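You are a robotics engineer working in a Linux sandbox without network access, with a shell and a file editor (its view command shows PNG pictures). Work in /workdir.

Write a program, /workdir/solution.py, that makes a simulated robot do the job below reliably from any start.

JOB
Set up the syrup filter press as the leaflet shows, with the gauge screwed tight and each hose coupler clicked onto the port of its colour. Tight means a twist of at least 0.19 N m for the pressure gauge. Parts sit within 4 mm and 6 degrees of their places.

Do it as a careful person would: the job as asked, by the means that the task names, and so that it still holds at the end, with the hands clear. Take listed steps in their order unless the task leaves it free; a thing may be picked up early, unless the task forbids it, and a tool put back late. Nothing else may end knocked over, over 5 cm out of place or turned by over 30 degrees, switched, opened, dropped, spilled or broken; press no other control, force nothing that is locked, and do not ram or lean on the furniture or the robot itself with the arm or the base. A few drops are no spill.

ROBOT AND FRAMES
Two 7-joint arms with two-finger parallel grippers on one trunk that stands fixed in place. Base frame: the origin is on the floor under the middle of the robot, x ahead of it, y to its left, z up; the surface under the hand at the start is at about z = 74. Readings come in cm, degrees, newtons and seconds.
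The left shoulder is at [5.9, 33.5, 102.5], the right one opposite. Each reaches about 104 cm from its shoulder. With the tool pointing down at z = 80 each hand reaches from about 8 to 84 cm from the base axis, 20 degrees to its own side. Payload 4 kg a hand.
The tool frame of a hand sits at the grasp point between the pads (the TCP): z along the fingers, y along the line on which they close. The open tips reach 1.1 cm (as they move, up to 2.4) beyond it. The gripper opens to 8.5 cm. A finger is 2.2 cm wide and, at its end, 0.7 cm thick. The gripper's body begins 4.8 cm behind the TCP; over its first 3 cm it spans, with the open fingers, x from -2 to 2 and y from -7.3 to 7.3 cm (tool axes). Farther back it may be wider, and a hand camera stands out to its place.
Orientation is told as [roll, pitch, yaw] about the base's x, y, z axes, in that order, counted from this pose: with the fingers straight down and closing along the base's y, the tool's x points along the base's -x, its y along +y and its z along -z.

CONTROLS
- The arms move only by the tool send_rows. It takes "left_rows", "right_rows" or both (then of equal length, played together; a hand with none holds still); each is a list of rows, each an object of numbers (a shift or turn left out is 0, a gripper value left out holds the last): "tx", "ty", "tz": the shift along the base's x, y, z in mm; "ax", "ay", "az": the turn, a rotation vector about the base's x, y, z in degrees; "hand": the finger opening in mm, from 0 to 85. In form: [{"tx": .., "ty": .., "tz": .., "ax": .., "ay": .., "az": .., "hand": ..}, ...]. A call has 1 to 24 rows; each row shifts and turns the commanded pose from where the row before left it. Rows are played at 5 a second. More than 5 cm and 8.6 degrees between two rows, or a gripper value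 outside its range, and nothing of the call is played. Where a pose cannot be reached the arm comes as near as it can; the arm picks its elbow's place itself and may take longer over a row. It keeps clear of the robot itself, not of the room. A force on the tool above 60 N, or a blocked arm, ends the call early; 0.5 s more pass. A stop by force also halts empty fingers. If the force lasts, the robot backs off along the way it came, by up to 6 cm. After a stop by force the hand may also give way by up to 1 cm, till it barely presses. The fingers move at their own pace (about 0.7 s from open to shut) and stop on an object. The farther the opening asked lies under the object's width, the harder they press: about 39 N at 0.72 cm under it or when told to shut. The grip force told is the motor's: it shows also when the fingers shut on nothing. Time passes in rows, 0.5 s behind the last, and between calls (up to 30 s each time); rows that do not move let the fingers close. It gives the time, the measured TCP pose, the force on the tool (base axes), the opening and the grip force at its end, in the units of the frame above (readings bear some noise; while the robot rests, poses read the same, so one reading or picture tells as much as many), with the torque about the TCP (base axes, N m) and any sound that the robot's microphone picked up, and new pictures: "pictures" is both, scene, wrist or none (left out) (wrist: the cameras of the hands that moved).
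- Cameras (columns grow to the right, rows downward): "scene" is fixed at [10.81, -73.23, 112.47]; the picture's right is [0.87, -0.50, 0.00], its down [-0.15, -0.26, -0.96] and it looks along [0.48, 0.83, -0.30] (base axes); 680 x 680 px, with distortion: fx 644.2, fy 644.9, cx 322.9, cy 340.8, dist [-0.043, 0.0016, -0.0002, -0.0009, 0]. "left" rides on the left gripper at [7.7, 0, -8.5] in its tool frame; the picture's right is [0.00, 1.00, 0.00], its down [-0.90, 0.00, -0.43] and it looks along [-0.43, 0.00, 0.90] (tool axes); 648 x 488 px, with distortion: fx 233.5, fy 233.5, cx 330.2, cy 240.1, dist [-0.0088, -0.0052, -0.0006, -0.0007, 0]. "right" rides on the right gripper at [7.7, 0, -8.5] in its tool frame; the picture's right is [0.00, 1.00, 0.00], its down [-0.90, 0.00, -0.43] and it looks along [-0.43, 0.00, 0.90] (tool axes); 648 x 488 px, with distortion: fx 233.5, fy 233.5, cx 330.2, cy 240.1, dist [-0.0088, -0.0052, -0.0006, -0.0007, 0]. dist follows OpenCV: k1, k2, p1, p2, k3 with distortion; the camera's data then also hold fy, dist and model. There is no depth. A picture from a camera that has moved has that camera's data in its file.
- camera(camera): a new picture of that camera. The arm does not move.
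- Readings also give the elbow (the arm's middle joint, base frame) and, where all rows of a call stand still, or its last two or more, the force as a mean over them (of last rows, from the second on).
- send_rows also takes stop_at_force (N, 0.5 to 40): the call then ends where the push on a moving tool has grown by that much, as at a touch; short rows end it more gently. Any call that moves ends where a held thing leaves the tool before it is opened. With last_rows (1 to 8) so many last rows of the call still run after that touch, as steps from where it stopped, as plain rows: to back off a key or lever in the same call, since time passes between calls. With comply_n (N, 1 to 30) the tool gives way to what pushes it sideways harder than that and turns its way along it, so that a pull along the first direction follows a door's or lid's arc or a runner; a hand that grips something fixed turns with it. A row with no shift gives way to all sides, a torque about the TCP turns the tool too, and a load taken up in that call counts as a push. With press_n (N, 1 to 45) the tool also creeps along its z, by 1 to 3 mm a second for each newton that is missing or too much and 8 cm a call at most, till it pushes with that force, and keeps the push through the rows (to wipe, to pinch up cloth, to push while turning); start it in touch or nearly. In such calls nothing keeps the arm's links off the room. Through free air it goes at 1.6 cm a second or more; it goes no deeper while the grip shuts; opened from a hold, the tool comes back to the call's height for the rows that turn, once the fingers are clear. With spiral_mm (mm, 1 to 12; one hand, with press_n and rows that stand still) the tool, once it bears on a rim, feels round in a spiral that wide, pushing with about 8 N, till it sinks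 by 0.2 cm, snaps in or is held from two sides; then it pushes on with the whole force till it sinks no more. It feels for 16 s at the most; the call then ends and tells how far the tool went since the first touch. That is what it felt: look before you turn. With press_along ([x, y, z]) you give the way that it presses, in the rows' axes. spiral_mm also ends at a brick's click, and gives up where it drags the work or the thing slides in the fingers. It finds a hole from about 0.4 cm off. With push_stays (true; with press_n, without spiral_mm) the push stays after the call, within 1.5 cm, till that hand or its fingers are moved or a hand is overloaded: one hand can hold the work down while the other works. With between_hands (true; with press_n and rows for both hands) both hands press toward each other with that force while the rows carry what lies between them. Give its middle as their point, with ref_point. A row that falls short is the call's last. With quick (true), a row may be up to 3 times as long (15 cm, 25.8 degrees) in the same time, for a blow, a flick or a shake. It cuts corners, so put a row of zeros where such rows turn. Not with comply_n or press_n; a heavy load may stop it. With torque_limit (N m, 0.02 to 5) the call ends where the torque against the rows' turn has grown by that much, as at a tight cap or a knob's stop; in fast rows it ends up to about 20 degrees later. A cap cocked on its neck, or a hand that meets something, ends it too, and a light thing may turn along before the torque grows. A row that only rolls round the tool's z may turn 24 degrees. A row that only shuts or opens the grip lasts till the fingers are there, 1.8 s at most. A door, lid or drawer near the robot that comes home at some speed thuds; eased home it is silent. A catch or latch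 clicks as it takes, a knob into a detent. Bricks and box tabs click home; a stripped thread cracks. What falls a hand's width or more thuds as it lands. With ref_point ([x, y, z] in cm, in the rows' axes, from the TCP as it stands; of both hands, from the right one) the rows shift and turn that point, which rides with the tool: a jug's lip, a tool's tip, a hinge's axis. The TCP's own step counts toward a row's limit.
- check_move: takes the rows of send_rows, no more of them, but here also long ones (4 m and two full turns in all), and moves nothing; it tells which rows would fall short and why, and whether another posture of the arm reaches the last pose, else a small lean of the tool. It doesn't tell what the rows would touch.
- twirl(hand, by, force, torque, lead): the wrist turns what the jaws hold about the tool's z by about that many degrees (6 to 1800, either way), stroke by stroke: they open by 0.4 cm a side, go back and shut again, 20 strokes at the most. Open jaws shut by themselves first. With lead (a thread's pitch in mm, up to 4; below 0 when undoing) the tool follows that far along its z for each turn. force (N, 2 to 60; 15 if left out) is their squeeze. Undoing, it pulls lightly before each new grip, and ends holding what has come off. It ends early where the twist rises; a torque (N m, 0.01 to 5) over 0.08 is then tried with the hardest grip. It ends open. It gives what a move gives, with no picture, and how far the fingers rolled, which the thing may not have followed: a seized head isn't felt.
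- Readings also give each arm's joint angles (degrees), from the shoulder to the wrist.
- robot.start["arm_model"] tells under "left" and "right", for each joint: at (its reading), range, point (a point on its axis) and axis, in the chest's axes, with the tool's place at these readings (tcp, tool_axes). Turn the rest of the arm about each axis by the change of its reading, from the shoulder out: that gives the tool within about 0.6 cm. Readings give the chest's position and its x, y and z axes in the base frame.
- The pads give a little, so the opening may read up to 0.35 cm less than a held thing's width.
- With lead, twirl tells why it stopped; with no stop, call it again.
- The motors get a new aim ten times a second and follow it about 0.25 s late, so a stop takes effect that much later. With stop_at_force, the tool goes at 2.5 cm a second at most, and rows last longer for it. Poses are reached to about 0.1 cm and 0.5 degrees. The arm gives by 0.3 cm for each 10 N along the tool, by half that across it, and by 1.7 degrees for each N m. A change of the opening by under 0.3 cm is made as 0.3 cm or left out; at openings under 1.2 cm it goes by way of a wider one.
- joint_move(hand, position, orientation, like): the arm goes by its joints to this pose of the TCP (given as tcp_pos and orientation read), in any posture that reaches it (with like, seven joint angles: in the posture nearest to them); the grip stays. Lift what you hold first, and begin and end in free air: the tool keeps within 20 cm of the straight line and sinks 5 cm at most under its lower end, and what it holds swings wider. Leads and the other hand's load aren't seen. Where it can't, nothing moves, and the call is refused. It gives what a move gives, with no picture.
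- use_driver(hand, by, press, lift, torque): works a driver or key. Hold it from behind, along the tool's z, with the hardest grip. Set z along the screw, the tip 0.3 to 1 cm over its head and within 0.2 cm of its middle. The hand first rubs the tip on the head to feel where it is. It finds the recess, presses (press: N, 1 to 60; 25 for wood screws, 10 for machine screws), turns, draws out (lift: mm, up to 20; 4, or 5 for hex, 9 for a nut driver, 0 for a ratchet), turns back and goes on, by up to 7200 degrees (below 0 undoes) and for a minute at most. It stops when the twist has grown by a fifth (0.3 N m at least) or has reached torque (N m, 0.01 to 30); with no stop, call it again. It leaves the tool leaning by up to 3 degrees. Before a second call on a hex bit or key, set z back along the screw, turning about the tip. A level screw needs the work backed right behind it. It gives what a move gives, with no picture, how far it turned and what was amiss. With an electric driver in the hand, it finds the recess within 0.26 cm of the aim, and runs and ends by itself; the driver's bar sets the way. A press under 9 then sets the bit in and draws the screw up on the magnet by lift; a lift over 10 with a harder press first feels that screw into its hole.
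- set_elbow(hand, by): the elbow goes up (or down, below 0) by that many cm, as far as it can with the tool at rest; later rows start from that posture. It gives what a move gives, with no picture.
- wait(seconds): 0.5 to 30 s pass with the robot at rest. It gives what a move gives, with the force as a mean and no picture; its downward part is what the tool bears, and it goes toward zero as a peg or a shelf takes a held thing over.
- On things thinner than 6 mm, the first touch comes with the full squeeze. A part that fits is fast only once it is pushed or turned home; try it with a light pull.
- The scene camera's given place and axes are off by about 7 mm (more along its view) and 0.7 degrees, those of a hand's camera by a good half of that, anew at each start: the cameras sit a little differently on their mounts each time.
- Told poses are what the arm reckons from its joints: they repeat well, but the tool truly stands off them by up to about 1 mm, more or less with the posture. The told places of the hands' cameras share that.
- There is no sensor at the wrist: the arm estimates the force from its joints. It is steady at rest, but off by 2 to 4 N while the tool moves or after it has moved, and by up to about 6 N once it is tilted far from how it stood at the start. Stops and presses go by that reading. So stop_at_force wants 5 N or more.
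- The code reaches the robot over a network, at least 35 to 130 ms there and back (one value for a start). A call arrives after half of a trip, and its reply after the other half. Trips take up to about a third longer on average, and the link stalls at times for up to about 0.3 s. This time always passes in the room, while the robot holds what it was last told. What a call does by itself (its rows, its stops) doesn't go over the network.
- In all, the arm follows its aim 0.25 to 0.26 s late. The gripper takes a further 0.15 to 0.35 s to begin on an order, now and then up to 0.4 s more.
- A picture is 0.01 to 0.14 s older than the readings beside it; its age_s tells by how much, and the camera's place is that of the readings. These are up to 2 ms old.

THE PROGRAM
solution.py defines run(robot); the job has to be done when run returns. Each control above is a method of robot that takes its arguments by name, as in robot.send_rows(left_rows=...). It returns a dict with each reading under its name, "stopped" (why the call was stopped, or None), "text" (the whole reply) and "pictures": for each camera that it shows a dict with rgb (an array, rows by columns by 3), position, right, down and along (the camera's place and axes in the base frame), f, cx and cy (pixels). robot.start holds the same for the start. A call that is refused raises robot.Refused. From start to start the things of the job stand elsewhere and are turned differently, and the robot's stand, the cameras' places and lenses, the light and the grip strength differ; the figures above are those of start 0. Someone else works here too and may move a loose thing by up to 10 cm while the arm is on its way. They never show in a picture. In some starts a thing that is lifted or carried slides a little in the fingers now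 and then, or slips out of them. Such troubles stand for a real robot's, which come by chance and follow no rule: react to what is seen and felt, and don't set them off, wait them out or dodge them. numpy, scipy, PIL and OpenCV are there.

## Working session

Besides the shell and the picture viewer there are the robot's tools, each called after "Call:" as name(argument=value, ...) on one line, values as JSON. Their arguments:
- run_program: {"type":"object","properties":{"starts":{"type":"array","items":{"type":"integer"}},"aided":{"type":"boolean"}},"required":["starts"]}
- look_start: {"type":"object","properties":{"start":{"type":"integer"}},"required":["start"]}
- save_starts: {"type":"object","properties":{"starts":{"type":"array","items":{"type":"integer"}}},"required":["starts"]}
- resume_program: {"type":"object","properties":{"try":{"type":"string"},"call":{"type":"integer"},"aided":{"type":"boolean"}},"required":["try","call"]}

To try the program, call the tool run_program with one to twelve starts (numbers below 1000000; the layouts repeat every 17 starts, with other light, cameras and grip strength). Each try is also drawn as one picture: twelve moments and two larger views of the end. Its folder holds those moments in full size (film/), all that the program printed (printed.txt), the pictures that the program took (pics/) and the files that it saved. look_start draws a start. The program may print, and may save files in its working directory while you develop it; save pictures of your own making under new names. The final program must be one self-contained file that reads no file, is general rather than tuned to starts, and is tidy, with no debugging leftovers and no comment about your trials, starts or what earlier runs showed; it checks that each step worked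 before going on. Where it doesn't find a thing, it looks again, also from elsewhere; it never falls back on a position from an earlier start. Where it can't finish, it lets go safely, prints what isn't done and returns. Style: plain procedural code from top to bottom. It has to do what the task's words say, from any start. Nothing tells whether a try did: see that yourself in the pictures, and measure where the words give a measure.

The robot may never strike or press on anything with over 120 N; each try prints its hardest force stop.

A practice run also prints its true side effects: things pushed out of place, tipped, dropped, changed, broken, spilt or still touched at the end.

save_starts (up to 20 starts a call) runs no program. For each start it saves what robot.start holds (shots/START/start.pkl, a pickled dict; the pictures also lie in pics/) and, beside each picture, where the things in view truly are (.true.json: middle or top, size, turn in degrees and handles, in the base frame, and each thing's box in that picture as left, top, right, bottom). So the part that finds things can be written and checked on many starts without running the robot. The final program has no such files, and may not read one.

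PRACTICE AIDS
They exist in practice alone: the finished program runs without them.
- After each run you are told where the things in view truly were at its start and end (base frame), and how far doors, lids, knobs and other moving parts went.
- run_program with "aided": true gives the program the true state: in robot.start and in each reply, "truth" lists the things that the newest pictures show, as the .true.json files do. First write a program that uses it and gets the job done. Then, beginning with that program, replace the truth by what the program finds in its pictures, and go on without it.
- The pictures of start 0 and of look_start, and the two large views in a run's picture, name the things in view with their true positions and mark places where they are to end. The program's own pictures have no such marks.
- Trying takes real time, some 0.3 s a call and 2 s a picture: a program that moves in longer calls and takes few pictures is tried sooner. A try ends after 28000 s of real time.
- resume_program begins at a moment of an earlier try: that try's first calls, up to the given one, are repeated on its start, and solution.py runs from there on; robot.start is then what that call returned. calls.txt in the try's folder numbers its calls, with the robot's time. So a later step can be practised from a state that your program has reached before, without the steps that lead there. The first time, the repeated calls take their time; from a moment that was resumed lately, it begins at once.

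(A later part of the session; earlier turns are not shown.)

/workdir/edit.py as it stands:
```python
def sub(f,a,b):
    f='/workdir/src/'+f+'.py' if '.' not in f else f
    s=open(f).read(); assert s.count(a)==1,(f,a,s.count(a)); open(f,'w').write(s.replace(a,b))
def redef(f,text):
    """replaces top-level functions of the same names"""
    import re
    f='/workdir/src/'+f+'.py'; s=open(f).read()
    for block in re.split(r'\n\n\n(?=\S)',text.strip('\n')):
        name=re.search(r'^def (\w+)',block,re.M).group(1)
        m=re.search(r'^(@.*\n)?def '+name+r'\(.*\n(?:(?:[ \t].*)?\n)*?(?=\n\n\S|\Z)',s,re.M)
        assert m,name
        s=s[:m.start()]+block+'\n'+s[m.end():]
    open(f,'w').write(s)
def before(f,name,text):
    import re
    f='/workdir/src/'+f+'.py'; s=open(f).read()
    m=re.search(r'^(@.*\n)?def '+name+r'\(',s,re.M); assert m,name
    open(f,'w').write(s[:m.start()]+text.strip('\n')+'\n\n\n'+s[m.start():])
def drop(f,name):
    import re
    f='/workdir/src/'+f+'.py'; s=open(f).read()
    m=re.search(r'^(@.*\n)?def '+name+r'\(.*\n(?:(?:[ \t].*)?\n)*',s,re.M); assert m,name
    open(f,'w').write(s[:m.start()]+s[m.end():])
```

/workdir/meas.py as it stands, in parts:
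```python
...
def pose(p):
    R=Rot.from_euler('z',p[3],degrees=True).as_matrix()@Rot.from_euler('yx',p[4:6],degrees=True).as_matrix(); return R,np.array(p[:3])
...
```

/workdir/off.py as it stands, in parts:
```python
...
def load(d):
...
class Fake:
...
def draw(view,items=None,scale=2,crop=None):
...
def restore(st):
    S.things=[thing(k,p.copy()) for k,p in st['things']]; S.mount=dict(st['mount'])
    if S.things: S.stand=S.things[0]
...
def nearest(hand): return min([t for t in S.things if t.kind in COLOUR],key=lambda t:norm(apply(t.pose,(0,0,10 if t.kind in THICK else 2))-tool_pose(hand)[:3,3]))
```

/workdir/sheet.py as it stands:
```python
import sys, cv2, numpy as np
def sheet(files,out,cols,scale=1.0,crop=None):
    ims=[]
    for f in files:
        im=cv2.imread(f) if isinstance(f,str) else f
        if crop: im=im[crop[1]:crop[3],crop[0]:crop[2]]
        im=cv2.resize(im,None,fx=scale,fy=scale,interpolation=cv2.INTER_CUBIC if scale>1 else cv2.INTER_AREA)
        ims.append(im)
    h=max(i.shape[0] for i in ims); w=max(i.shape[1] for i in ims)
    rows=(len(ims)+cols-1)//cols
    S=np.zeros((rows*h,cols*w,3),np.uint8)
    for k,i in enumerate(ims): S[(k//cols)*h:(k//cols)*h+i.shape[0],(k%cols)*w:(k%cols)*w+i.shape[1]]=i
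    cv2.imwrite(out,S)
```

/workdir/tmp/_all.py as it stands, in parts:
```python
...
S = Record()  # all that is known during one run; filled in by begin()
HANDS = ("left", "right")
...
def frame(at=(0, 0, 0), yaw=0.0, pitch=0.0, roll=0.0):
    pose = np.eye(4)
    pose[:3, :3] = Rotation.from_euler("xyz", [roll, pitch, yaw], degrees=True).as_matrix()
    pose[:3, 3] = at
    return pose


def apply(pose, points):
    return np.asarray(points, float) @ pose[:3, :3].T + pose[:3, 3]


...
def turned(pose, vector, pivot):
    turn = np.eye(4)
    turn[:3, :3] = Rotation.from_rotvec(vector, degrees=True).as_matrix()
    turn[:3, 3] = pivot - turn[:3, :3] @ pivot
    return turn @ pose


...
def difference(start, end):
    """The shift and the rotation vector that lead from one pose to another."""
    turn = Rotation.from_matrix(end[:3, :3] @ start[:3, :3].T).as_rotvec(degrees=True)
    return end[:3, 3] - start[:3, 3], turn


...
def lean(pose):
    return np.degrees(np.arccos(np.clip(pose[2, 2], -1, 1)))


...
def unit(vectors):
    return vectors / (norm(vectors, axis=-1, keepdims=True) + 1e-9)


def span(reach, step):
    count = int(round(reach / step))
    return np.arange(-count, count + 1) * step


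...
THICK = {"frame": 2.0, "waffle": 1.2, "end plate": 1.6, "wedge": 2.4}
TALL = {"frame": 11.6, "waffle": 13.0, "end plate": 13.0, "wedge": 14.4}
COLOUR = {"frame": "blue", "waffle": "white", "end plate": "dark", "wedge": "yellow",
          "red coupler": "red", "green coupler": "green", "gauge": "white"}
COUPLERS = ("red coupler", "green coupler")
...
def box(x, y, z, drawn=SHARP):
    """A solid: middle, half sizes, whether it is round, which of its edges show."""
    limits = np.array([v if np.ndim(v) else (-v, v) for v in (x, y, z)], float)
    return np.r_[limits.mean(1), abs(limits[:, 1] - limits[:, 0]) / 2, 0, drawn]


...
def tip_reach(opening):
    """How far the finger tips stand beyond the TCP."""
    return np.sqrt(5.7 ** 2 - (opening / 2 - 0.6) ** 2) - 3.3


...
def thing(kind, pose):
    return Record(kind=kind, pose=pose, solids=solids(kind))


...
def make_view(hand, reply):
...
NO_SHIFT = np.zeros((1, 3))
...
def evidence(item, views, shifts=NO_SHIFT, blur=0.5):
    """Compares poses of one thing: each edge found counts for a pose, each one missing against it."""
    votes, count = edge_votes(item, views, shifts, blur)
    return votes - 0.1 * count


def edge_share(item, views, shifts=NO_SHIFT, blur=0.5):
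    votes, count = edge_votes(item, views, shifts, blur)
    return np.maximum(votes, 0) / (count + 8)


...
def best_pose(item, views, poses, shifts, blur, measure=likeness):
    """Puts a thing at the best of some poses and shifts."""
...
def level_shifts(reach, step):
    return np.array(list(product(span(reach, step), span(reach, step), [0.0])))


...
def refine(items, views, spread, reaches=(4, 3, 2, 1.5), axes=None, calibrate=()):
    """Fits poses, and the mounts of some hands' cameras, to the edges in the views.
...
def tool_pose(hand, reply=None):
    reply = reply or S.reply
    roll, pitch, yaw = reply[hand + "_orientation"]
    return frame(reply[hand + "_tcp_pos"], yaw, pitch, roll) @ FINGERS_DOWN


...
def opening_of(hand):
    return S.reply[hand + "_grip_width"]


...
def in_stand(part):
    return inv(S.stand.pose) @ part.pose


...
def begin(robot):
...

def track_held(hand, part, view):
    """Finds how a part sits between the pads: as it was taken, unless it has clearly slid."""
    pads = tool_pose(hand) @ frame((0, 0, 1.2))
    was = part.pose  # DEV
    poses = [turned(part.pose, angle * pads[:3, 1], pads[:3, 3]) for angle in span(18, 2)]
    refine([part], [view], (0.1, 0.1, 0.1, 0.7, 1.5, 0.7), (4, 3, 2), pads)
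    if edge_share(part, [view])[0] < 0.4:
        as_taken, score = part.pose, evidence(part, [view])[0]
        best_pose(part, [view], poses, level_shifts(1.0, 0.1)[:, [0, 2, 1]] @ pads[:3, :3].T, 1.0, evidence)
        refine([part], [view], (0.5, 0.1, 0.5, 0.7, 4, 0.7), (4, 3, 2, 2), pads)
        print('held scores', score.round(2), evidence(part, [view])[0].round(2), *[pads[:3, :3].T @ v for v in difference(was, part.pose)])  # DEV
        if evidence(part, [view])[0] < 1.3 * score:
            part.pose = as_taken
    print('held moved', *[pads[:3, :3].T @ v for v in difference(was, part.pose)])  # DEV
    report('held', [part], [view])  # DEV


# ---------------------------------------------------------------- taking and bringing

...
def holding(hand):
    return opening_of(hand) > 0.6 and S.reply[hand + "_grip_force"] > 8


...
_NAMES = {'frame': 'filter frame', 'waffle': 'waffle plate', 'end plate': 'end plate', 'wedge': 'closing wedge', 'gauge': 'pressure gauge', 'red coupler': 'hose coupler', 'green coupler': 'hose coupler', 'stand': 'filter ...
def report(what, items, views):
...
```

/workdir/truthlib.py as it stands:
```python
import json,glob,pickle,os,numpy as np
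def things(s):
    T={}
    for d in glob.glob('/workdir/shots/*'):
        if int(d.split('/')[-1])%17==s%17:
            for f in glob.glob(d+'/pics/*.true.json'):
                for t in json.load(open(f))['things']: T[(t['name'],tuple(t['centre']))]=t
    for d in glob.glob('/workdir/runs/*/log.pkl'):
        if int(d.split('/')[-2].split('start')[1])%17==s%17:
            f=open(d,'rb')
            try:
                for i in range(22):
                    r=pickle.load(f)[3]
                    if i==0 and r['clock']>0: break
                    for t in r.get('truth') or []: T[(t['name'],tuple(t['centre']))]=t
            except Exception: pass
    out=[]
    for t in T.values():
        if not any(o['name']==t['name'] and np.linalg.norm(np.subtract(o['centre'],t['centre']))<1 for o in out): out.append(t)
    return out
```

```bash
cd /workdir && cat >> off.py <<'E'
def entries(d):
    f=open(d+'/log.pkl','rb')
    while True:
        try: yield pickle.load(f)
        except Exception: return
def dirs(args): return [x for a in args for x in sorted(glob.glob('/workdir/runs/'+a))]
def decode(r):
    return {c:{**p,'rgb':cv2.imdecode(p['rgb'],1)[:,:,::-1]} for c,p in r['pictures'].items()}
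def middle_of(p): return apply(p.pose,(0,0,(TALL.get(p.kind) or {'gauge':3.07,'stand':27}.get(p.kind,4.58))/2))
def truth_for(p,truth):
    c=[t for t in truth if t['name']==_NAMES[p.kind]]
    return min(c,key=lambda t:norm(middle_of(p)-t['centre'])) if c else None
def set_stack():
    inside = lambda t: (abs(in_stand(t)[:2, 3]) < (12, 7)).all()
    S.stack = sorted([t for t in S.things if t.kind in THICK and inside(t) and t.pose[2, 3] < 77], key=lambda t: in_stand(t)[0, 3])
    S.fitted = [t for t in S.things if t.kind in COUPLERS and inside(t) and t.pose[2, 3] < 86]
def looks(d):
    """yields (n, hand, reply with pictures, truth) with S restored to before the look"""
    for n,name,k,r,st in entries(d):
        if n==0: begin(Fake(r))
        if 'left_tcp_pos' in r: S.reply=r
        if name=='camera' and k['camera']!='scene' and len(st['things'])>8:
            restore(st); set_stack(); yield n,k['camera'],(lambda: make_view(k['camera'],{**S.reply,'pictures':decode(r)})),r.get('truth')
E
cat > t_held.py <<'E'
from off import *
import off, io, contextlib
res=[]
for d in dirs(sys.argv[1:]):
    for n,h,mk,truth in looks(d):
        if not holding(h): continue
        p=nearest(h); t=truth_for(p,truth)
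        if t is None or abs(t['tilt']-lean(p.pose))>30: continue
        e0=middle_of(p)-t['centre']; v=mk(); b=io.StringIO()
        with contextlib.redirect_stdout(b): track_held(h,p,v)
        e=middle_of(p)-t['centre']; res.append((p.kind,norm(e0),norm(e)))
        if norm(e)>0.3 or norm(e0)>0.45 or abs(t['tilt']-lean(p.pose))>2.5: print(d[-11:],n,p.kind,'before',e0,'after',e,'tilt',t['tilt'],lean(p.pose).round(1),b.getvalue().split('\n')[0][:30], '<<<' if norm(e)>.3 else '')
for k in COLOUR: a=np.array([r[1:] for r in res if r[0]==k]); print(k,len(a),a.mean(0),a.max(0))
E
./py - <<'E'
from edit import *
redef('f_steps','''
def track_held(hand, part, view):
    """Finds how a part sits between the pads: as it was taken, unless it has clearly slid."""
    pads = tool_pose(hand) @ frame((0, 0, 1.2))
    was = part.pose  # DEV
    poses = [turned(part.pose, angle * pads[:3, 1], pads[:3, 3]) for angle in span(18, 1.5)]
    refine([part], [view], (0.1, 0.1, 0.1, 0.7, 1.5, 0.7), (4, 3, 2), pads)
    as_taken, score = part.pose, evidence(part, [view])[0]
    aside = pads[:3, 1] @ difference(poses[len(poses) // 2], as_taken)[0]
    slides = (level_shifts(1.5, 0.1)[:, [0, 2, 1]] + (0, aside, 0)) @ pads[:3, :3].T
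    best_pose(part, [view], poses, slides, 1.0, evidence)
    refine([part], [view], (0.5, 0.1, 0.5, 0.7, 4, 0.7), (4, 3, 2, 2), pads)
    print('held scores', score.round(1), evidence(part, [view])[0].round(1), *[pads[:3, :3].T @ v for v in difference(was, part.pose)])  # DEV
    if evidence(part, [view])[0] < 1.05 * score + 5:
        part.pose = as_taken
    print('held moved', *[pads[:3, :3].T @ v for v in difference(was, part.pose)])  # DEV
    report('held', [part], [view])  # DEV
''')
E
time ./py t_held.py '014*' '016*'
```

```text
/014_start1 248 gauge before [-0.03  0.07  0.01] after [-0.18 -0.01  0.21] tilt 1 8.5 held scores 90.9 104.8 [-0.23  
014_start12 26 frame before [ 0.05 -0.02  0.04] after [ 0.17 -0.11 -0.37] tilt 0 2.2 held scores 47.1 54.6 [0.1  0. <<<
014_start12 139 waffle before [-0.07  0.09 -0.02] after [ 0.07 -0.2  -0.34] tilt 0 0.2 held scores 61.8 72.8 [-0.18 - <<<
/014_start2 85 waffle before [-0.02 -0.1   0.64] after [-0.12 -0.11 -0.  ] tilt 0 0.3 held scores 34.1 100.7 [0.05 0 
/014_start2 168 end plate before [0.03 0.01 0.49] after [-0.04 -0.03  0.01] tilt 0 2.2 held scores 55.7 71.4 [0.29 0. 
/014_start2 209 red coupler before [ 0.04 -0.02  0.01] after [ 0.35 -0.22 -0.74] tilt 0 19.7 held scores 31.7 44.4 [0.03 0. <<<
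/014_start2 271 gauge before [-0.1  -0.01  0.02] after [-0.12  0.   -0.02] tilt 0 4.1 held scores 117.8 134.4 [-0.13 
/014_start5 62 frame before [ 0.01 -0.05  1.17] after [-0.02 -0.03 -0.01] tilt 1 0.3 held scores 60.5 145.2 [0.01 0 
/014_start5 145 frame before [ 0.02 -0.02  0.85] after [-0.06  0.03  0.03] tilt 0 0.3 held scores 32.3 135.3 [-0.    
/014_start9 209 green coupler before [0.07 0.07 0.02] after [-0.11  0.15  0.77] tilt 1 9.0 held scores 36.4 51.6 [ 0.7    <<<
016_start11 255 green coupler before [0.02 0.04 0.02] after [0.03 0.07 0.08] tilt 5 0.5 held scores 31.2 34.2 [ 0.02   
016_start13 43 waffle before [-0.02  0.03  0.54] after [-0.    0.04  0.11] tilt 0 0.1 held scores 80.8 93.8 [0.   0. 
016_start14 80 waffle before [0.09 0.01 0.51] after [ 0.04 -0.05  0.09] tilt 0 0.1 held scores 33.0 85.2 [0.07 0. 
016_start14 100 frame before [-0.02  0.18  0.7 ] after [0.11 0.22 0.12] tilt 0 0.9 held scores 94.6 169.7 [-0.01  
016_start14 268 green coupler before [-0.12  0.03  0.16] after [ 0.09  0.85 -0.97] tilt 0 9.8 held scores 18.6 58.3 [-0.06   <<<
016_start14 271 green coupler before [ 0.    0.51 -0.41] after [ 0.15  0.61 -0.4 ] tilt 10 0.7 held scores 56.7 59.8 [-1.04   <<<
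016_start14 299 gauge before [ 0.11 -0.06  0.53] after [-0.1  -0.12  0.06] tilt 0 11.6 held scores 88.5 112.5 [-0.68  
016_start15 124 waffle before [0.08 0.04 0.83] after [0.08 0.1  0.15] tilt 0 0.1 held scores 37.3 85.5 [ 0.05 - 
016_start22 62 frame before [-0.07  0.02  0.71] after [-0.07 -0.    0.06] tilt 0 0.1 held scores 61.0 151.8 [ 0.01  
016_start29 26 frame before [ 0.03 -0.11  0.04] after [ 0.19 -0.07 -0.29] tilt 0 2.6 held scores 48.9 64.1 [ 0.22 - <<<
016_start29 159 frame before [0.1  0.13 0.73] after [ 0.16  0.13 -0.21] tilt 1 0.6 held scores 81.2 96.2 [-0.42 - 
016_start29 165 frame before [0.07 0.06 0.66] after [ 0.13  0.15 -0.26] tilt 0 0.2 held scores 80.2 95.3 [-0.52 - <<<
016_start29 171 frame before [0.05 0.05 0.61] after [ 0.14  0.1  -0.39] tilt 1 0.4 held scores 82.3 98.4 [-0.5  - <<<
016_start29 178 frame before [0.03 0.05 0.59] after [ 0.04  0.13 -0.34] tilt 1 0.9 held scores 110.2 122.2 [-0.46 <<<
016_start29 200 frame before [0.07 0.12 0.86] after [ 0.14  0.12 -0.23] tilt 0 0.2 held scores 72.8 96.3 [-0.56 - 
016_start29 206 frame before [ 0.07 -0.    0.78] after [ 0.15  0.07 -0.34] tilt 0 0.2 held scores 77.9 96.6 [-0.61 - <<<
016_start29 212 frame before [0.06 0.07 0.76] after [ 0.09  0.14 -0.24] tilt 0 0.5 held scores 81.8 98.1 [-0.55 - 
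016_start29 219 frame before [-0.05  0.07  1.15] after [-0.07  0.   -0.1 ] tilt 1 1.9 held scores 96.0 117.1 [-0.43  
016_start29 243 frame before [0.11 0.11 1.13] after [ 0.11  0.11 -0.03] tilt 0 0.1 held scores 80.9 101.2 [-0.6   
016_start29 249 frame before [ 0.08 -0.    1.15] after [ 0.16  0.1  -0.24] tilt 0 0.5 held scores 78.1 97.4 [-0.81 - <<<
016_start29 255 frame before [ 0.09 -0.01  1.06] after [ 0.22  0.11 -0.31] tilt 0 0.4 held scores 75.5 93.9 [-0.82 - <<<
016_start29 262 frame before [0.   0.05 1.01] after [-0.09  0.12 -0.1 ] tilt 0 0.1 held scores 82.1 109.4 [-0.67  
016_start29 286 frame before [0.11 0.14 1.17] after [ 0.12  0.15 -0.3 ] tilt 0 0.4 held scores 76.4 98.2 [-0.75 - <<<
016_start29 292 frame before [0.08 0.09 1.1 ] after [ 0.19  0.17 -0.34] tilt 0 0.2 held scores 76.9 98.8 [-0.79 - <<<
016_start29 298 frame before [0.15 0.02 1.06] after [ 0.21  0.11 -0.34] tilt 0 0.5 held scores 78.2 95.9 [-0.8  - <<<
016_start29 305 frame before [0.06 0.09 1.16] after [ 0.18  0.12 -0.41] tilt 0 1.8 held scores 92.9 112.4 [-0.62  <<<
016_start29 328 frame before [0.07 0.2  1.1 ] after [ 0.13  0.11 -0.32] tilt 0 0.2 held scores 77.0 95.7 [-0.64 - <<<
016_start29 334 frame before [0.09 0.06 1.11] after [ 0.14  0.18 -0.24] tilt 0 0.4 held scores 76.5 94.4 [-0.82 - <<<
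016_start29 340 frame before [0.11 0.05 1.07] after [ 0.19  0.12 -0.32] tilt 0 0.1 held scores 76.9 98.7 [-0.76 - <<<
016_start29 347 frame before [0.01 0.1  1.06] after [ 0.    0.13 -0.07] tilt 0 0.3 held scores 97.0 125.0 [-0.62  
016_start29 370 frame before [ 0.17 -0.01  1.07] after [ 0.18  0.11 -0.24] tilt 0 0.1 held scores 67.7 92.5 [-0.76 - <<<
016_start29 376 frame before [0.09 0.01 1.07] after [ 0.12  0.07 -0.17] tilt 1 0.6 held scores 75.9 96.3 [-0.66 - 
016_start29 382 frame before [0.09 0.06 0.97] after [ 0.17  0.17 -0.31] tilt 0 0.3 held scores 72.8 89.7 [-0.74 - <<<
016_start29 389 frame before [-0.    0.06  1.  ] after [-0.04  0.16 -0.09] tilt 1 0.4 held scores 82.6 108.8 [-0.63  
/016_start4 25 frame before [-0.05  0.   -0.02] after [ 0.2   0.13 -0.53] tilt 0 3.7 held scores 46.2 56.9 [ 0.33 - <<<
/016_start4 315 gauge before [0.02 0.12 0.11] after [-0.06  0.11  0.42] tilt 0 0.3 held scores 102.9 93.2 [ 0.76  <<<
/016_start7 28 frame before [-0.05  0.13  0.33] after [ 0.02 -0.03 -0.36] tilt 0 0.3 held scores 19.9 38.8 [-0.56   <<<
/016_start7 155 frame before [-0.03 -0.02  0.53] after [ 0.03 -0.05 -0.24] tilt 0 1.4 held scores 51.8 69.3 [-0.06   
/016_start8 265 gauge before [-0.08 -0.06 -0.01] after [-0.44 -0.17  0.38] tilt 1 19.0 held scores 97.1 121.4 [-0.52  <<<
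frame 92 [0.36 0.17] [1.18 0.58]
waffle 54 [0.14 0.11] [0.84 0.41]
end plate 13 [0.12 0.09] [0.49 0.21]
wedge 13 [0.09 0.08] [0.14 0.12]
red coupler 41 [0.13 0.12] [0.42 0.85]
green coupler 13 [0.15 0.3 ] [0.65 1.29]
gauge 12 [0.15 0.23] [0.55 0.6 ]
real	0m30.059s
user	0m59.114s
sys	0m0.471s
```

```bash
cd /workdir && cat > tmp/a.py <<'E'
from off import *
ims=[]
for d,i in (('014_start2',209),('016_start14',268),('016_start8',265),('016_start29',26),('016_start4',25),('014_start9',209)):
    for n,h,mk,truth in looks('runs/'+d):
        if n==i:
            p=nearest(h); ims.append(draw(mk(),[p],scale=3,crop=(apply(p.pose,(0,0,8 if p.kind in THICK else 2)),250))); print(difference(np.eye(4),S.mount[h])); break
sheet(ims,'tmp/s.png',3)
E
./py tmp/a.py
```

```text
(array([ 0.05, -0.18,  0.24]), array([-0.3 , -0.11, -0.17]))
(array([ 0.17, -0.08, -0.08]), array([-0.4 , -0.01,  0.43]))
(array([ 0.08,  0.41, -0.58]), array([0.06, 0.  , 0.43]))
(array([0.11, 0.14, 0.98]), array([-0.29, -0.56, -0.14]))
(array([ 0.28,  0.25, -0.03]), array([-0.05, -0.13,  0.2 ]))
(array([-0.04, -0.02, -0.48]), array([-0.01, -0.33, -0.48]))
```

View /workdir/tmp/s.png

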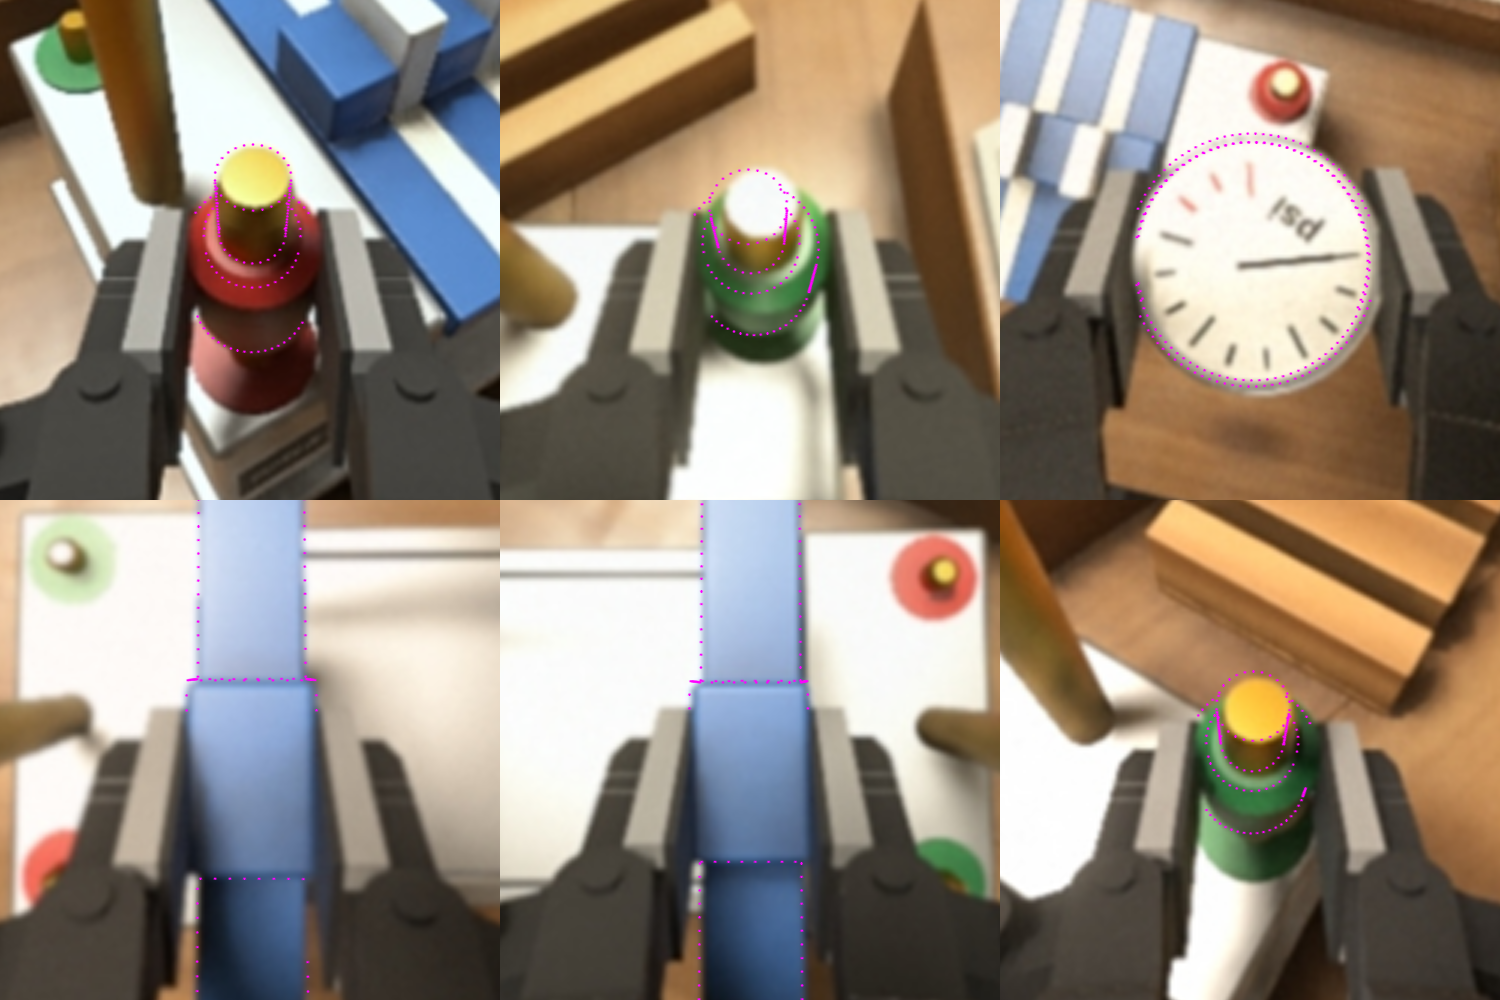

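```bash
cd /workdir && cat > tmp/a.py <<'E'
from off import *
import off
_s=off.solids
def pads(kind):
    if kind=='pad': return np.array([box(1.1,(0,0.72),(-3.75,0))])
    return _s(kind)
off.solids=pads
ims=[]; R=[]
for d in dirs(['014*','016*']):
    L=[e for e,_ in zip(entries(d),range(22))]; begin(Fake(L[0][3])); restore(L[-1][4]); S.things=[]
    for n,name,k,r,st in L[:18]:
        if 'left_tcp_pos' in r: S.reply=r
        if name=='camera' and n>7:
            h=k['camera']; v=make_view(h,{**S.reply,'pictures':decode(r)}); w=opening_of(h); T=tool_pose(h)
            its=[thing('pad',T@frame((0,s*w/2,tip_reach(w)),yaw=90-90*s)) for s in (1,-1)]
            p0=[i.pose for i in its]
            refine(its,[v],(0.3,0.3,0.0,0,0,0),(6,4,3,2,1.5),T)
            e=[T[:3,:3].T@(i.pose[:3,3]-p[:3,3]) for i,p in zip(its,p0)]
            R.append([(e[0][0]+e[1][0])/2,(e[0][1]+e[1][1])/2,e[0][1]-e[1][1],e[0][0]-e[1][0]])
            print(d[-7:],h[0],w,np.array(R[-1]),difference(np.eye(4),S.mount[h])[0],[edge_share(i,[v])[0].round(2) for i in its])
            if len(ims)<3: ims.append(draw(v,its,scale=5,crop=(apply(its[len(ims)%2].pose,(0,0,-2)),250)))
print(np.mean(R,0),np.std(R,0))
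sheet(ims,'tmp/s.png',3)
E
./py tmp/a.py | sed 's/np.float64//g'
```

```text
_start1 r 8.53 [0. 0. 0. 0.] [-0.04  0.21  0.65] [(0.0), (0.0)]
_start1 l 8.53 [0. 0. 0. 0.] [ 0.34  0.25 -0.01] [(0.0), (0.0)]
start12 r 8.51 [0. 0. 0. 0.] [ 0.46 -0.29  0.64] [(0.0), (0.0)]
start12 l 8.51 [0. 0. 0. 0.] [ 0.37 -0.03 -0.29] [(0.0), (0.0)]
_start2 r 8.53 [0. 0. 0. 0.] [ 0.05 -0.18  0.24] [(0.0), (0.0)]
_start2 l 8.53 [0. 0. 0. 0.] [-0.02  0.08 -1.71] [(0.0), (0.0)]
_start3 r 8.51 [0. 0. 0. 0.] [-0.12 -0.28 -0.03] [(0.0), (0.0)]
_start3 l 8.51 [0. 0. 0. 0.] [0.2  0.6  0.69] [(0.0), (0.0)]
_start5 r 8.53 [0. 0. 0. 0.] [ 0.3  -0.16  0.29] [(0.0), (0.0)]
_start5 l 8.53 [0. 0. 0. 0.] [-0.12 -0.13  0.29] [(0.0), (0.0)]
_start9 r 8.53 [0. 0. 0. 0.] [-0.04 -0.02 -0.48] [(0.0), (0.0)]
_start9 l 8.53 [0. 0. 0. 0.] [ 0.08  0.17 -0.16] [(0.0), (0.0)]
start10 r 8.52 [0. 0. 0. 0.] [ 0.12 -0.23 -0.31] [(0.0), (0.0)]
start10 l 8.52 [0. 0. 0. 0.] [-0.07  0.1  -0.01] [(0.0), (0.0)]
start11 r 8.53 [0. 0. 0. 0.] [-0.06 -0.1  -0.15] [(0.0), (0.0)]
start11 l 8.53 [0. 0. 0. 0.] [-0.04  0.27 -0.95] [(0.0), (0.0)]
start13 r 8.52 [0. 0. 0. 0.] [ 0.34 -0.27 -0.27] [(0.0), (0.0)]
start13 l 8.52 [0. 0. 0. 0.] [ 0.29 -0.02 -0.1 ] [(0.0), (0.0)]
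start14 r 8.51 [0. 0. 0. 0.] [-0.01 -0.03  0.06] [(0.0), (0.0)]
start14 l 8.51 [0. 0. 0. 0.] [ 0.17 -0.08 -0.08] [(0.0), (0.0)]
start15 r 8.52 [0. 0. 0. 0.] [-0.15 -0.17 -0.38] [(0.0), (0.0)]
start15 l 8.52 [0. 0. 0. 0.] [0.11 0.02 0.15] [(0.0), (0.0)]
start16 r 8.53 [0. 0. 0. 0.] [ 0.25  0.25 -0.55] [(0.0), (0.0)]
start16 l 8.53 [0. 0. 0. 0.] [0.65 0.17 0.24] [(0.0), (0.0)]
start22 r 8.53 [0. 0. 0. 0.] [ 0.41 -0.23  0.66] [(0.0), (0.0)]
start22 l 8.53 [0. 0. 0. 0.] [0.16 0.08 0.19] [(0.0), (0.0)]
start29 r 8.51 [0. 0. 0. 0.] [ 0.17 -0.21 -0.35] [(0.0), (0.0)]
start29 l 8.51 [0. 0. 0. 0.] [0.11 0.14 0.98] [(0.0), (0.0)]
_start4 r 8.52 [0. 0. 0. 0.] [-0.03  0.24  0.49] [(0.0), (0.0)]
_start4 l 8.52 [0. 0. 0. 0.] [ 0.28  0.25 -0.03] [(0.0), (0.0)]
_start6 r 8.53 [0. 0. 0. 0.] [-0.07  0.01 -0.17] [(0.0), (0.0)]
_start6 l 8.53 [0. 0. 0. 0.] [0.37 0.01 0.51] [(0.0), (0.0)]
_start7 r 8.51 [0. 0. 0. 0.] [-0.22  0.13 -0.67] [(0.0), (0.0)]
_start7 l 8.51 [0. 0. 0. 0.] [ 0.33 -0.15 -0.01] [(0.0), (0.0)]
_start8 r 8.51 [0. 0. 0. 0.] [ 0.08  0.41 -0.58] [(0.0), (0.0)]
_start8 l 8.51 [0. 0. 0. 0.] [ 0.39  0.21 -0.27] [(0.0), (0.0)]
[0. 0. 0. 0.] [0. 0. 0. 0.]
```

View /workdir/tmp/s.png

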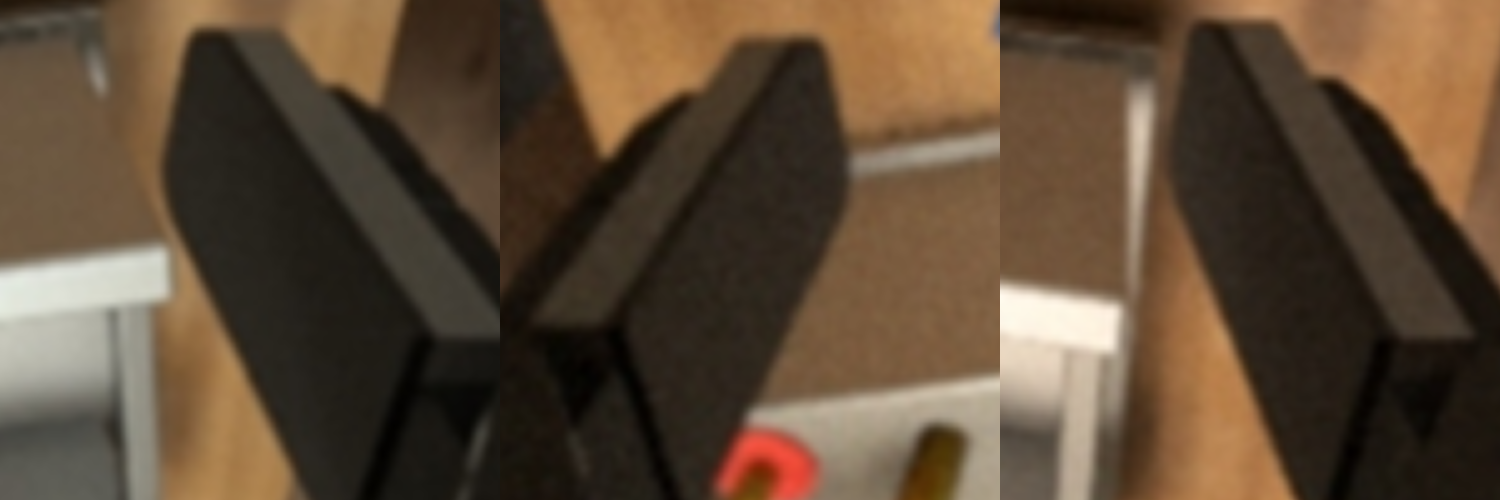

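```bash
cd /workdir && sed -i 's/w=opening_of(h); T=tool_pose(h)$/w=opening_of(h); T=tool_pose(h); v.gripper.solids=v.gripper.solids[-2:]/; s/,difference(np.eye(4),S.mount\[h\])\[0\],/,/' tmp/a.py && ./py tmp/a.py | sed 's/np.float64//g' | paste - -
```

```text
_start1 r 8.53 [-0.1   0.02  0.14  0.03] [(0.43), (0.36)]	_start1 l 8.53 [-0.03  0.07  0.07 -0.01] [(0.31), (0.46)]
start12 r 8.51 [ 0.05  0.04 -0.1   0.  ] [(0.33), (0.29)]	start12 l 8.51 [ 0.03  0.07 -0.03 -0.02] [(0.35), (0.41)]
_start2 r 8.53 [0.02 0.08 0.04 0.  ] [(0.43), (0.29)]	_start2 l 8.53 [-0.02 -0.05  0.05  0.04] [(0.32), (0.42)]
_start3 r 8.51 [-0.03  0.05  0.13 -0.01] [(0.45), (0.38)]	_start3 l 8.51 [-0.12  0.03  0.07 -0.  ] [(0.36), (0.52)]
_start5 r 8.53 [-0.04  0.05  0.02 -0.01] [(0.41), (0.34)]	_start5 l 8.53 [-0.02  0.02  0.07  0.03] [(0.41), (0.44)]
_start9 r 8.53 [-0.1   0.03  0.07  0.01] [(0.4), (0.35)]	_start9 l 8.53 [-0.08 -0.    0.14  0.03] [(0.38), (0.43)]
start10 r 8.52 [-0.1   0.04  0.09  0.01] [(0.37), (0.36)]	start10 l 8.52 [ 0.    0.06  0.17 -0.02] [(0.4), (0.48)]
start11 r 8.53 [-0.03  0.03  0.05 -0.01] [(0.44), (0.43)]	start11 l 8.53 [-0.06  0.02  0.05 -0.01] [(0.38), (0.49)]
start13 r 8.52 [-0.12  0.02  0.09 -0.01] [(0.44), (0.35)]	start13 l 8.52 [ 0.01  0.03  0.09 -0.02] [(0.34), (0.48)]
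start14 r 8.51 [-0.13  0.05  0.14 -0.01] [(0.4), (0.39)]	start14 l 8.51 [ 0.03  0.07  0.21 -0.06] [(0.36), (0.46)]
start15 r 8.52 [0.01 0.05 0.03 0.03] [(0.36), (0.33)]	start15 l 8.52 [-0.07  0.1   0.11 -0.27] [(0.33), (0.46)]
start16 r 8.53 [-0.11  0.02  0.06 -0.  ] [(0.38), (0.28)]	start16 l 8.53 [ 0.    0.08  0.09 -0.  ] [(0.45), (0.51)]
start22 r 8.53 [-0.11  0.06  0.13  0.01] [(0.45), (0.39)]	start22 l 8.53 [-0.09  0.03  0.06 -0.04] [(0.38), (0.54)]
start29 r 8.51 [-0.06  0.05  0.09 -0.02] [(0.44), (0.39)]	start29 l 8.51 [-0.08  0.07  0.12 -0.01] [(0.44), (0.45)]
_start4 r 8.52 [-0.18  0.03  0.12  0.02] [(0.46), (0.34)]	_start4 l 8.52 [-0.11  0.08  0.18 -0.01] [(0.42), (0.5)]
_start6 r 8.53 [ 0.04  0.06  0.02 -0.07] [(0.46), (0.34)]	_start6 l 8.53 [-0.02  0.03  0.09 -0.02] [(0.33), (0.41)]
_start7 r 8.51 [-0.06  0.05  0.1   0.02] [(0.39), (0.33)]	_start7 l 8.51 [-0.07  0.01  0.03 -0.02] [(0.32), (0.48)]
_start8 r 8.51 [-0.1   0.05  0.14 -0.01] [(0.42), (0.4)]	_start8 l 8.51 [-0.06  0.02  0.16 -0.02] [(0.4), (0.46)]
[-0.05  0.04  0.09 -0.01] [0.06 0.03 0.06 0.05]	
```

View /workdir/tmp/s.png

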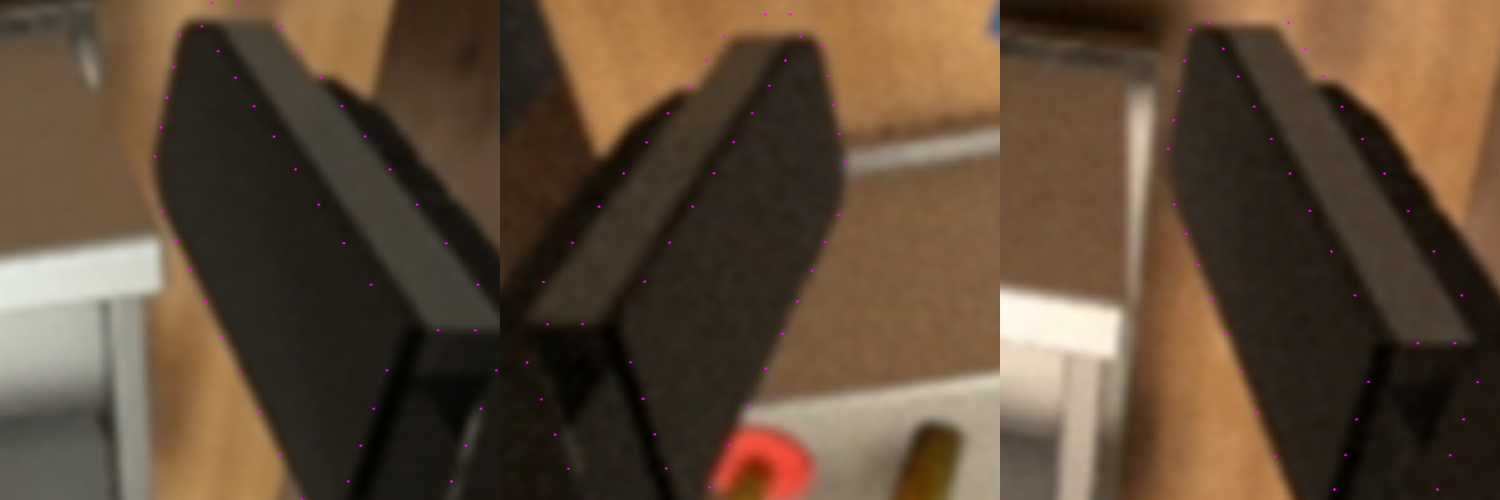

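```bash
cd /workdir && ./py - <<'E'
from edit import *
redef('f_steps','''
def track_held(hand, part, view):
    """Finds how a part sits between the pads: as it was taken, unless it has clearly slid by its weight."""
    pads, fits = tool_pose(hand) @ frame((0, 0, 1.2)), []
    was = part.pose  # DEV
    downs = unit(np.array([S.lifted_by[2, :3], pads[2, :3]]) * (-1, 0, -1)) @ pads[:3, :3].T
    for slides in (NO_SHIFT, np.vstack([downs * length for length in np.arange(0.3, 1.7, 0.1)])):
        best_pose(part, [view], [part.pose], slides, 1.0, evidence)
        refine([part], [view], (0.1, 0.1, 0.1, 0.7, 1.5, 0.7), (4, 3, 2), pads)
        fits.append((evidence(part, [view])[0], part.pose))
    part.pose = fits[int(fits[1][0] > 1.1 * fits[0][0] + 6)][1]
    print('held scores', fits[0][0].round(1), fits[1][0].round(1))  # DEV
    print('held moved', *[pads[:3, :3].T @ v for v in difference(was, part.pose)])  # DEV
    report('held', [part], [view])  # DEV
''')
sub('off.py',"""        if 'left_tcp_pos' in r: S.reply=r
""","""        if 'left_tcp_pos' in r: S.reply=r
        for h in HANDS:
            if name=='send_rows' and k.get(h+'_rows',[{}])[0].get('hand')==0: S.lifted_by=tool_pose(h)
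""")
E
time ./py t_held.py '014*' '016*' | grep -v "start29 [23]"
```

```text
/014_start2 85 waffle before [-0.02 -0.1   0.64] after [-0.12 -0.11  0.01] tilt 0 0.3 held scores 34.1 100.0 
/014_start2 168 end plate before [0.03 0.01 0.49] after [-0.03  0.01  0.05] tilt 0 0.6 held scores 55.7 76.0 
/014_start3 206 red coupler before [-0.04  0.05 -0.41] after [-0.03  0.04 -1.56] tilt 2 0.2 held scores -8.8 -2.3 <<<
/014_start3 306 red coupler before [-0.06 -0.07 -0.3 ] after [-0.07 -0.08 -0.28] tilt 7 0.3 held scores -1.8 -0.1 
/014_start3 442 red coupler before [ 0.    0.09 -0.34] after [ 0.02  0.13 -0.3 ] tilt 3 0.4 held scores -9.9 -6.4 <<<
/014_start5 62 frame before [ 0.01 -0.05  1.17] after [-0.02 -0.03 -0.  ] tilt 1 0.3 held scores 60.5 144.1 
/014_start5 145 frame before [ 0.02 -0.02  0.85] after [-0.04  0.01  0.07] tilt 0 0.3 held scores 32.3 134.8 
016_start11 255 green coupler before [0.02 0.04 0.02] after [0.03 0.07 0.08] tilt 5 0.5 held scores 31.2 20.6 
016_start13 43 waffle before [-0.02  0.03  0.54] after [-0.02  0.11  0.3 ] tilt 0 0.1 held scores 80.8 92.9 <<<
016_start14 80 waffle before [0.09 0.01 0.51] after [ 0.05 -0.04  0.07] tilt 0 0.3 held scores 33.0 85.7 
016_start14 100 frame before [-0.02  0.18  0.7 ] after [0.1  0.22 0.12] tilt 0 0.9 held scores 94.6 169.5 
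016_start14 271 green coupler before [ 0.    0.51 -0.41] after [ 0.15  0.61 -0.4 ] tilt 10 0.7 held scores 56.7 55.8 <<<
016_start14 299 gauge before [ 0.11 -0.06  0.53] after [ 0.11 -0.01  0.51] tilt 0 0.0 held scores 88.5 89.7 <<<
016_start15 124 waffle before [0.08 0.04 0.83] after [0.08 0.07 0.1 ] tilt 0 0.3 held scores 37.3 87.0 
016_start22 62 frame before [-0.07  0.02  0.71] after [-0.07  0.    0.06] tilt 0 0.3 held scores 61.0 151.9 
016_start29 159 frame before [0.1  0.13 0.73] after [ 0.08  0.1  -0.03] tilt 1 0.5 held scores 81.2 97.9 
016_start29 165 frame before [0.07 0.06 0.66] after [ 0.02  0.12 -0.02] tilt 0 0.4 held scores 80.2 98.9 
016_start29 171 frame before [0.05 0.05 0.61] after [-0.01  0.05 -0.07] tilt 1 0.2 held scores 82.3 98.5 
016_start29 178 frame before [0.03 0.05 0.59] after [0.11 0.12 0.52] tilt 1 0.3 held scores 110.2 123.0 <<<
/016_start4 315 gauge before [0.02 0.12 0.11] after [-0.06  0.11  0.42] tilt 0 0.3 held scores 102.9 101.6 <<<
/016_start7 155 frame before [-0.03 -0.02  0.53] after [-0.06 -0.06 -0.01] tilt 0 0.2 held scores 51.8 73.3 
frame 92 [0.36 0.11] [1.18 0.54]
waffle 54 [0.14 0.11] [0.84 0.32]
end plate 13 [0.12 0.09] [0.49 0.21]
wedge 13 [0.09 0.08] [0.14 0.12]
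red coupler 41 [0.13 0.15] [0.42 1.56]
green coupler 13 [0.15 0.16] [0.65 0.74]
gauge 12 [0.15 0.18] [0.55 0.52]
real	0m17.728s
user	0m26.533s
sys	0m0.611s
```

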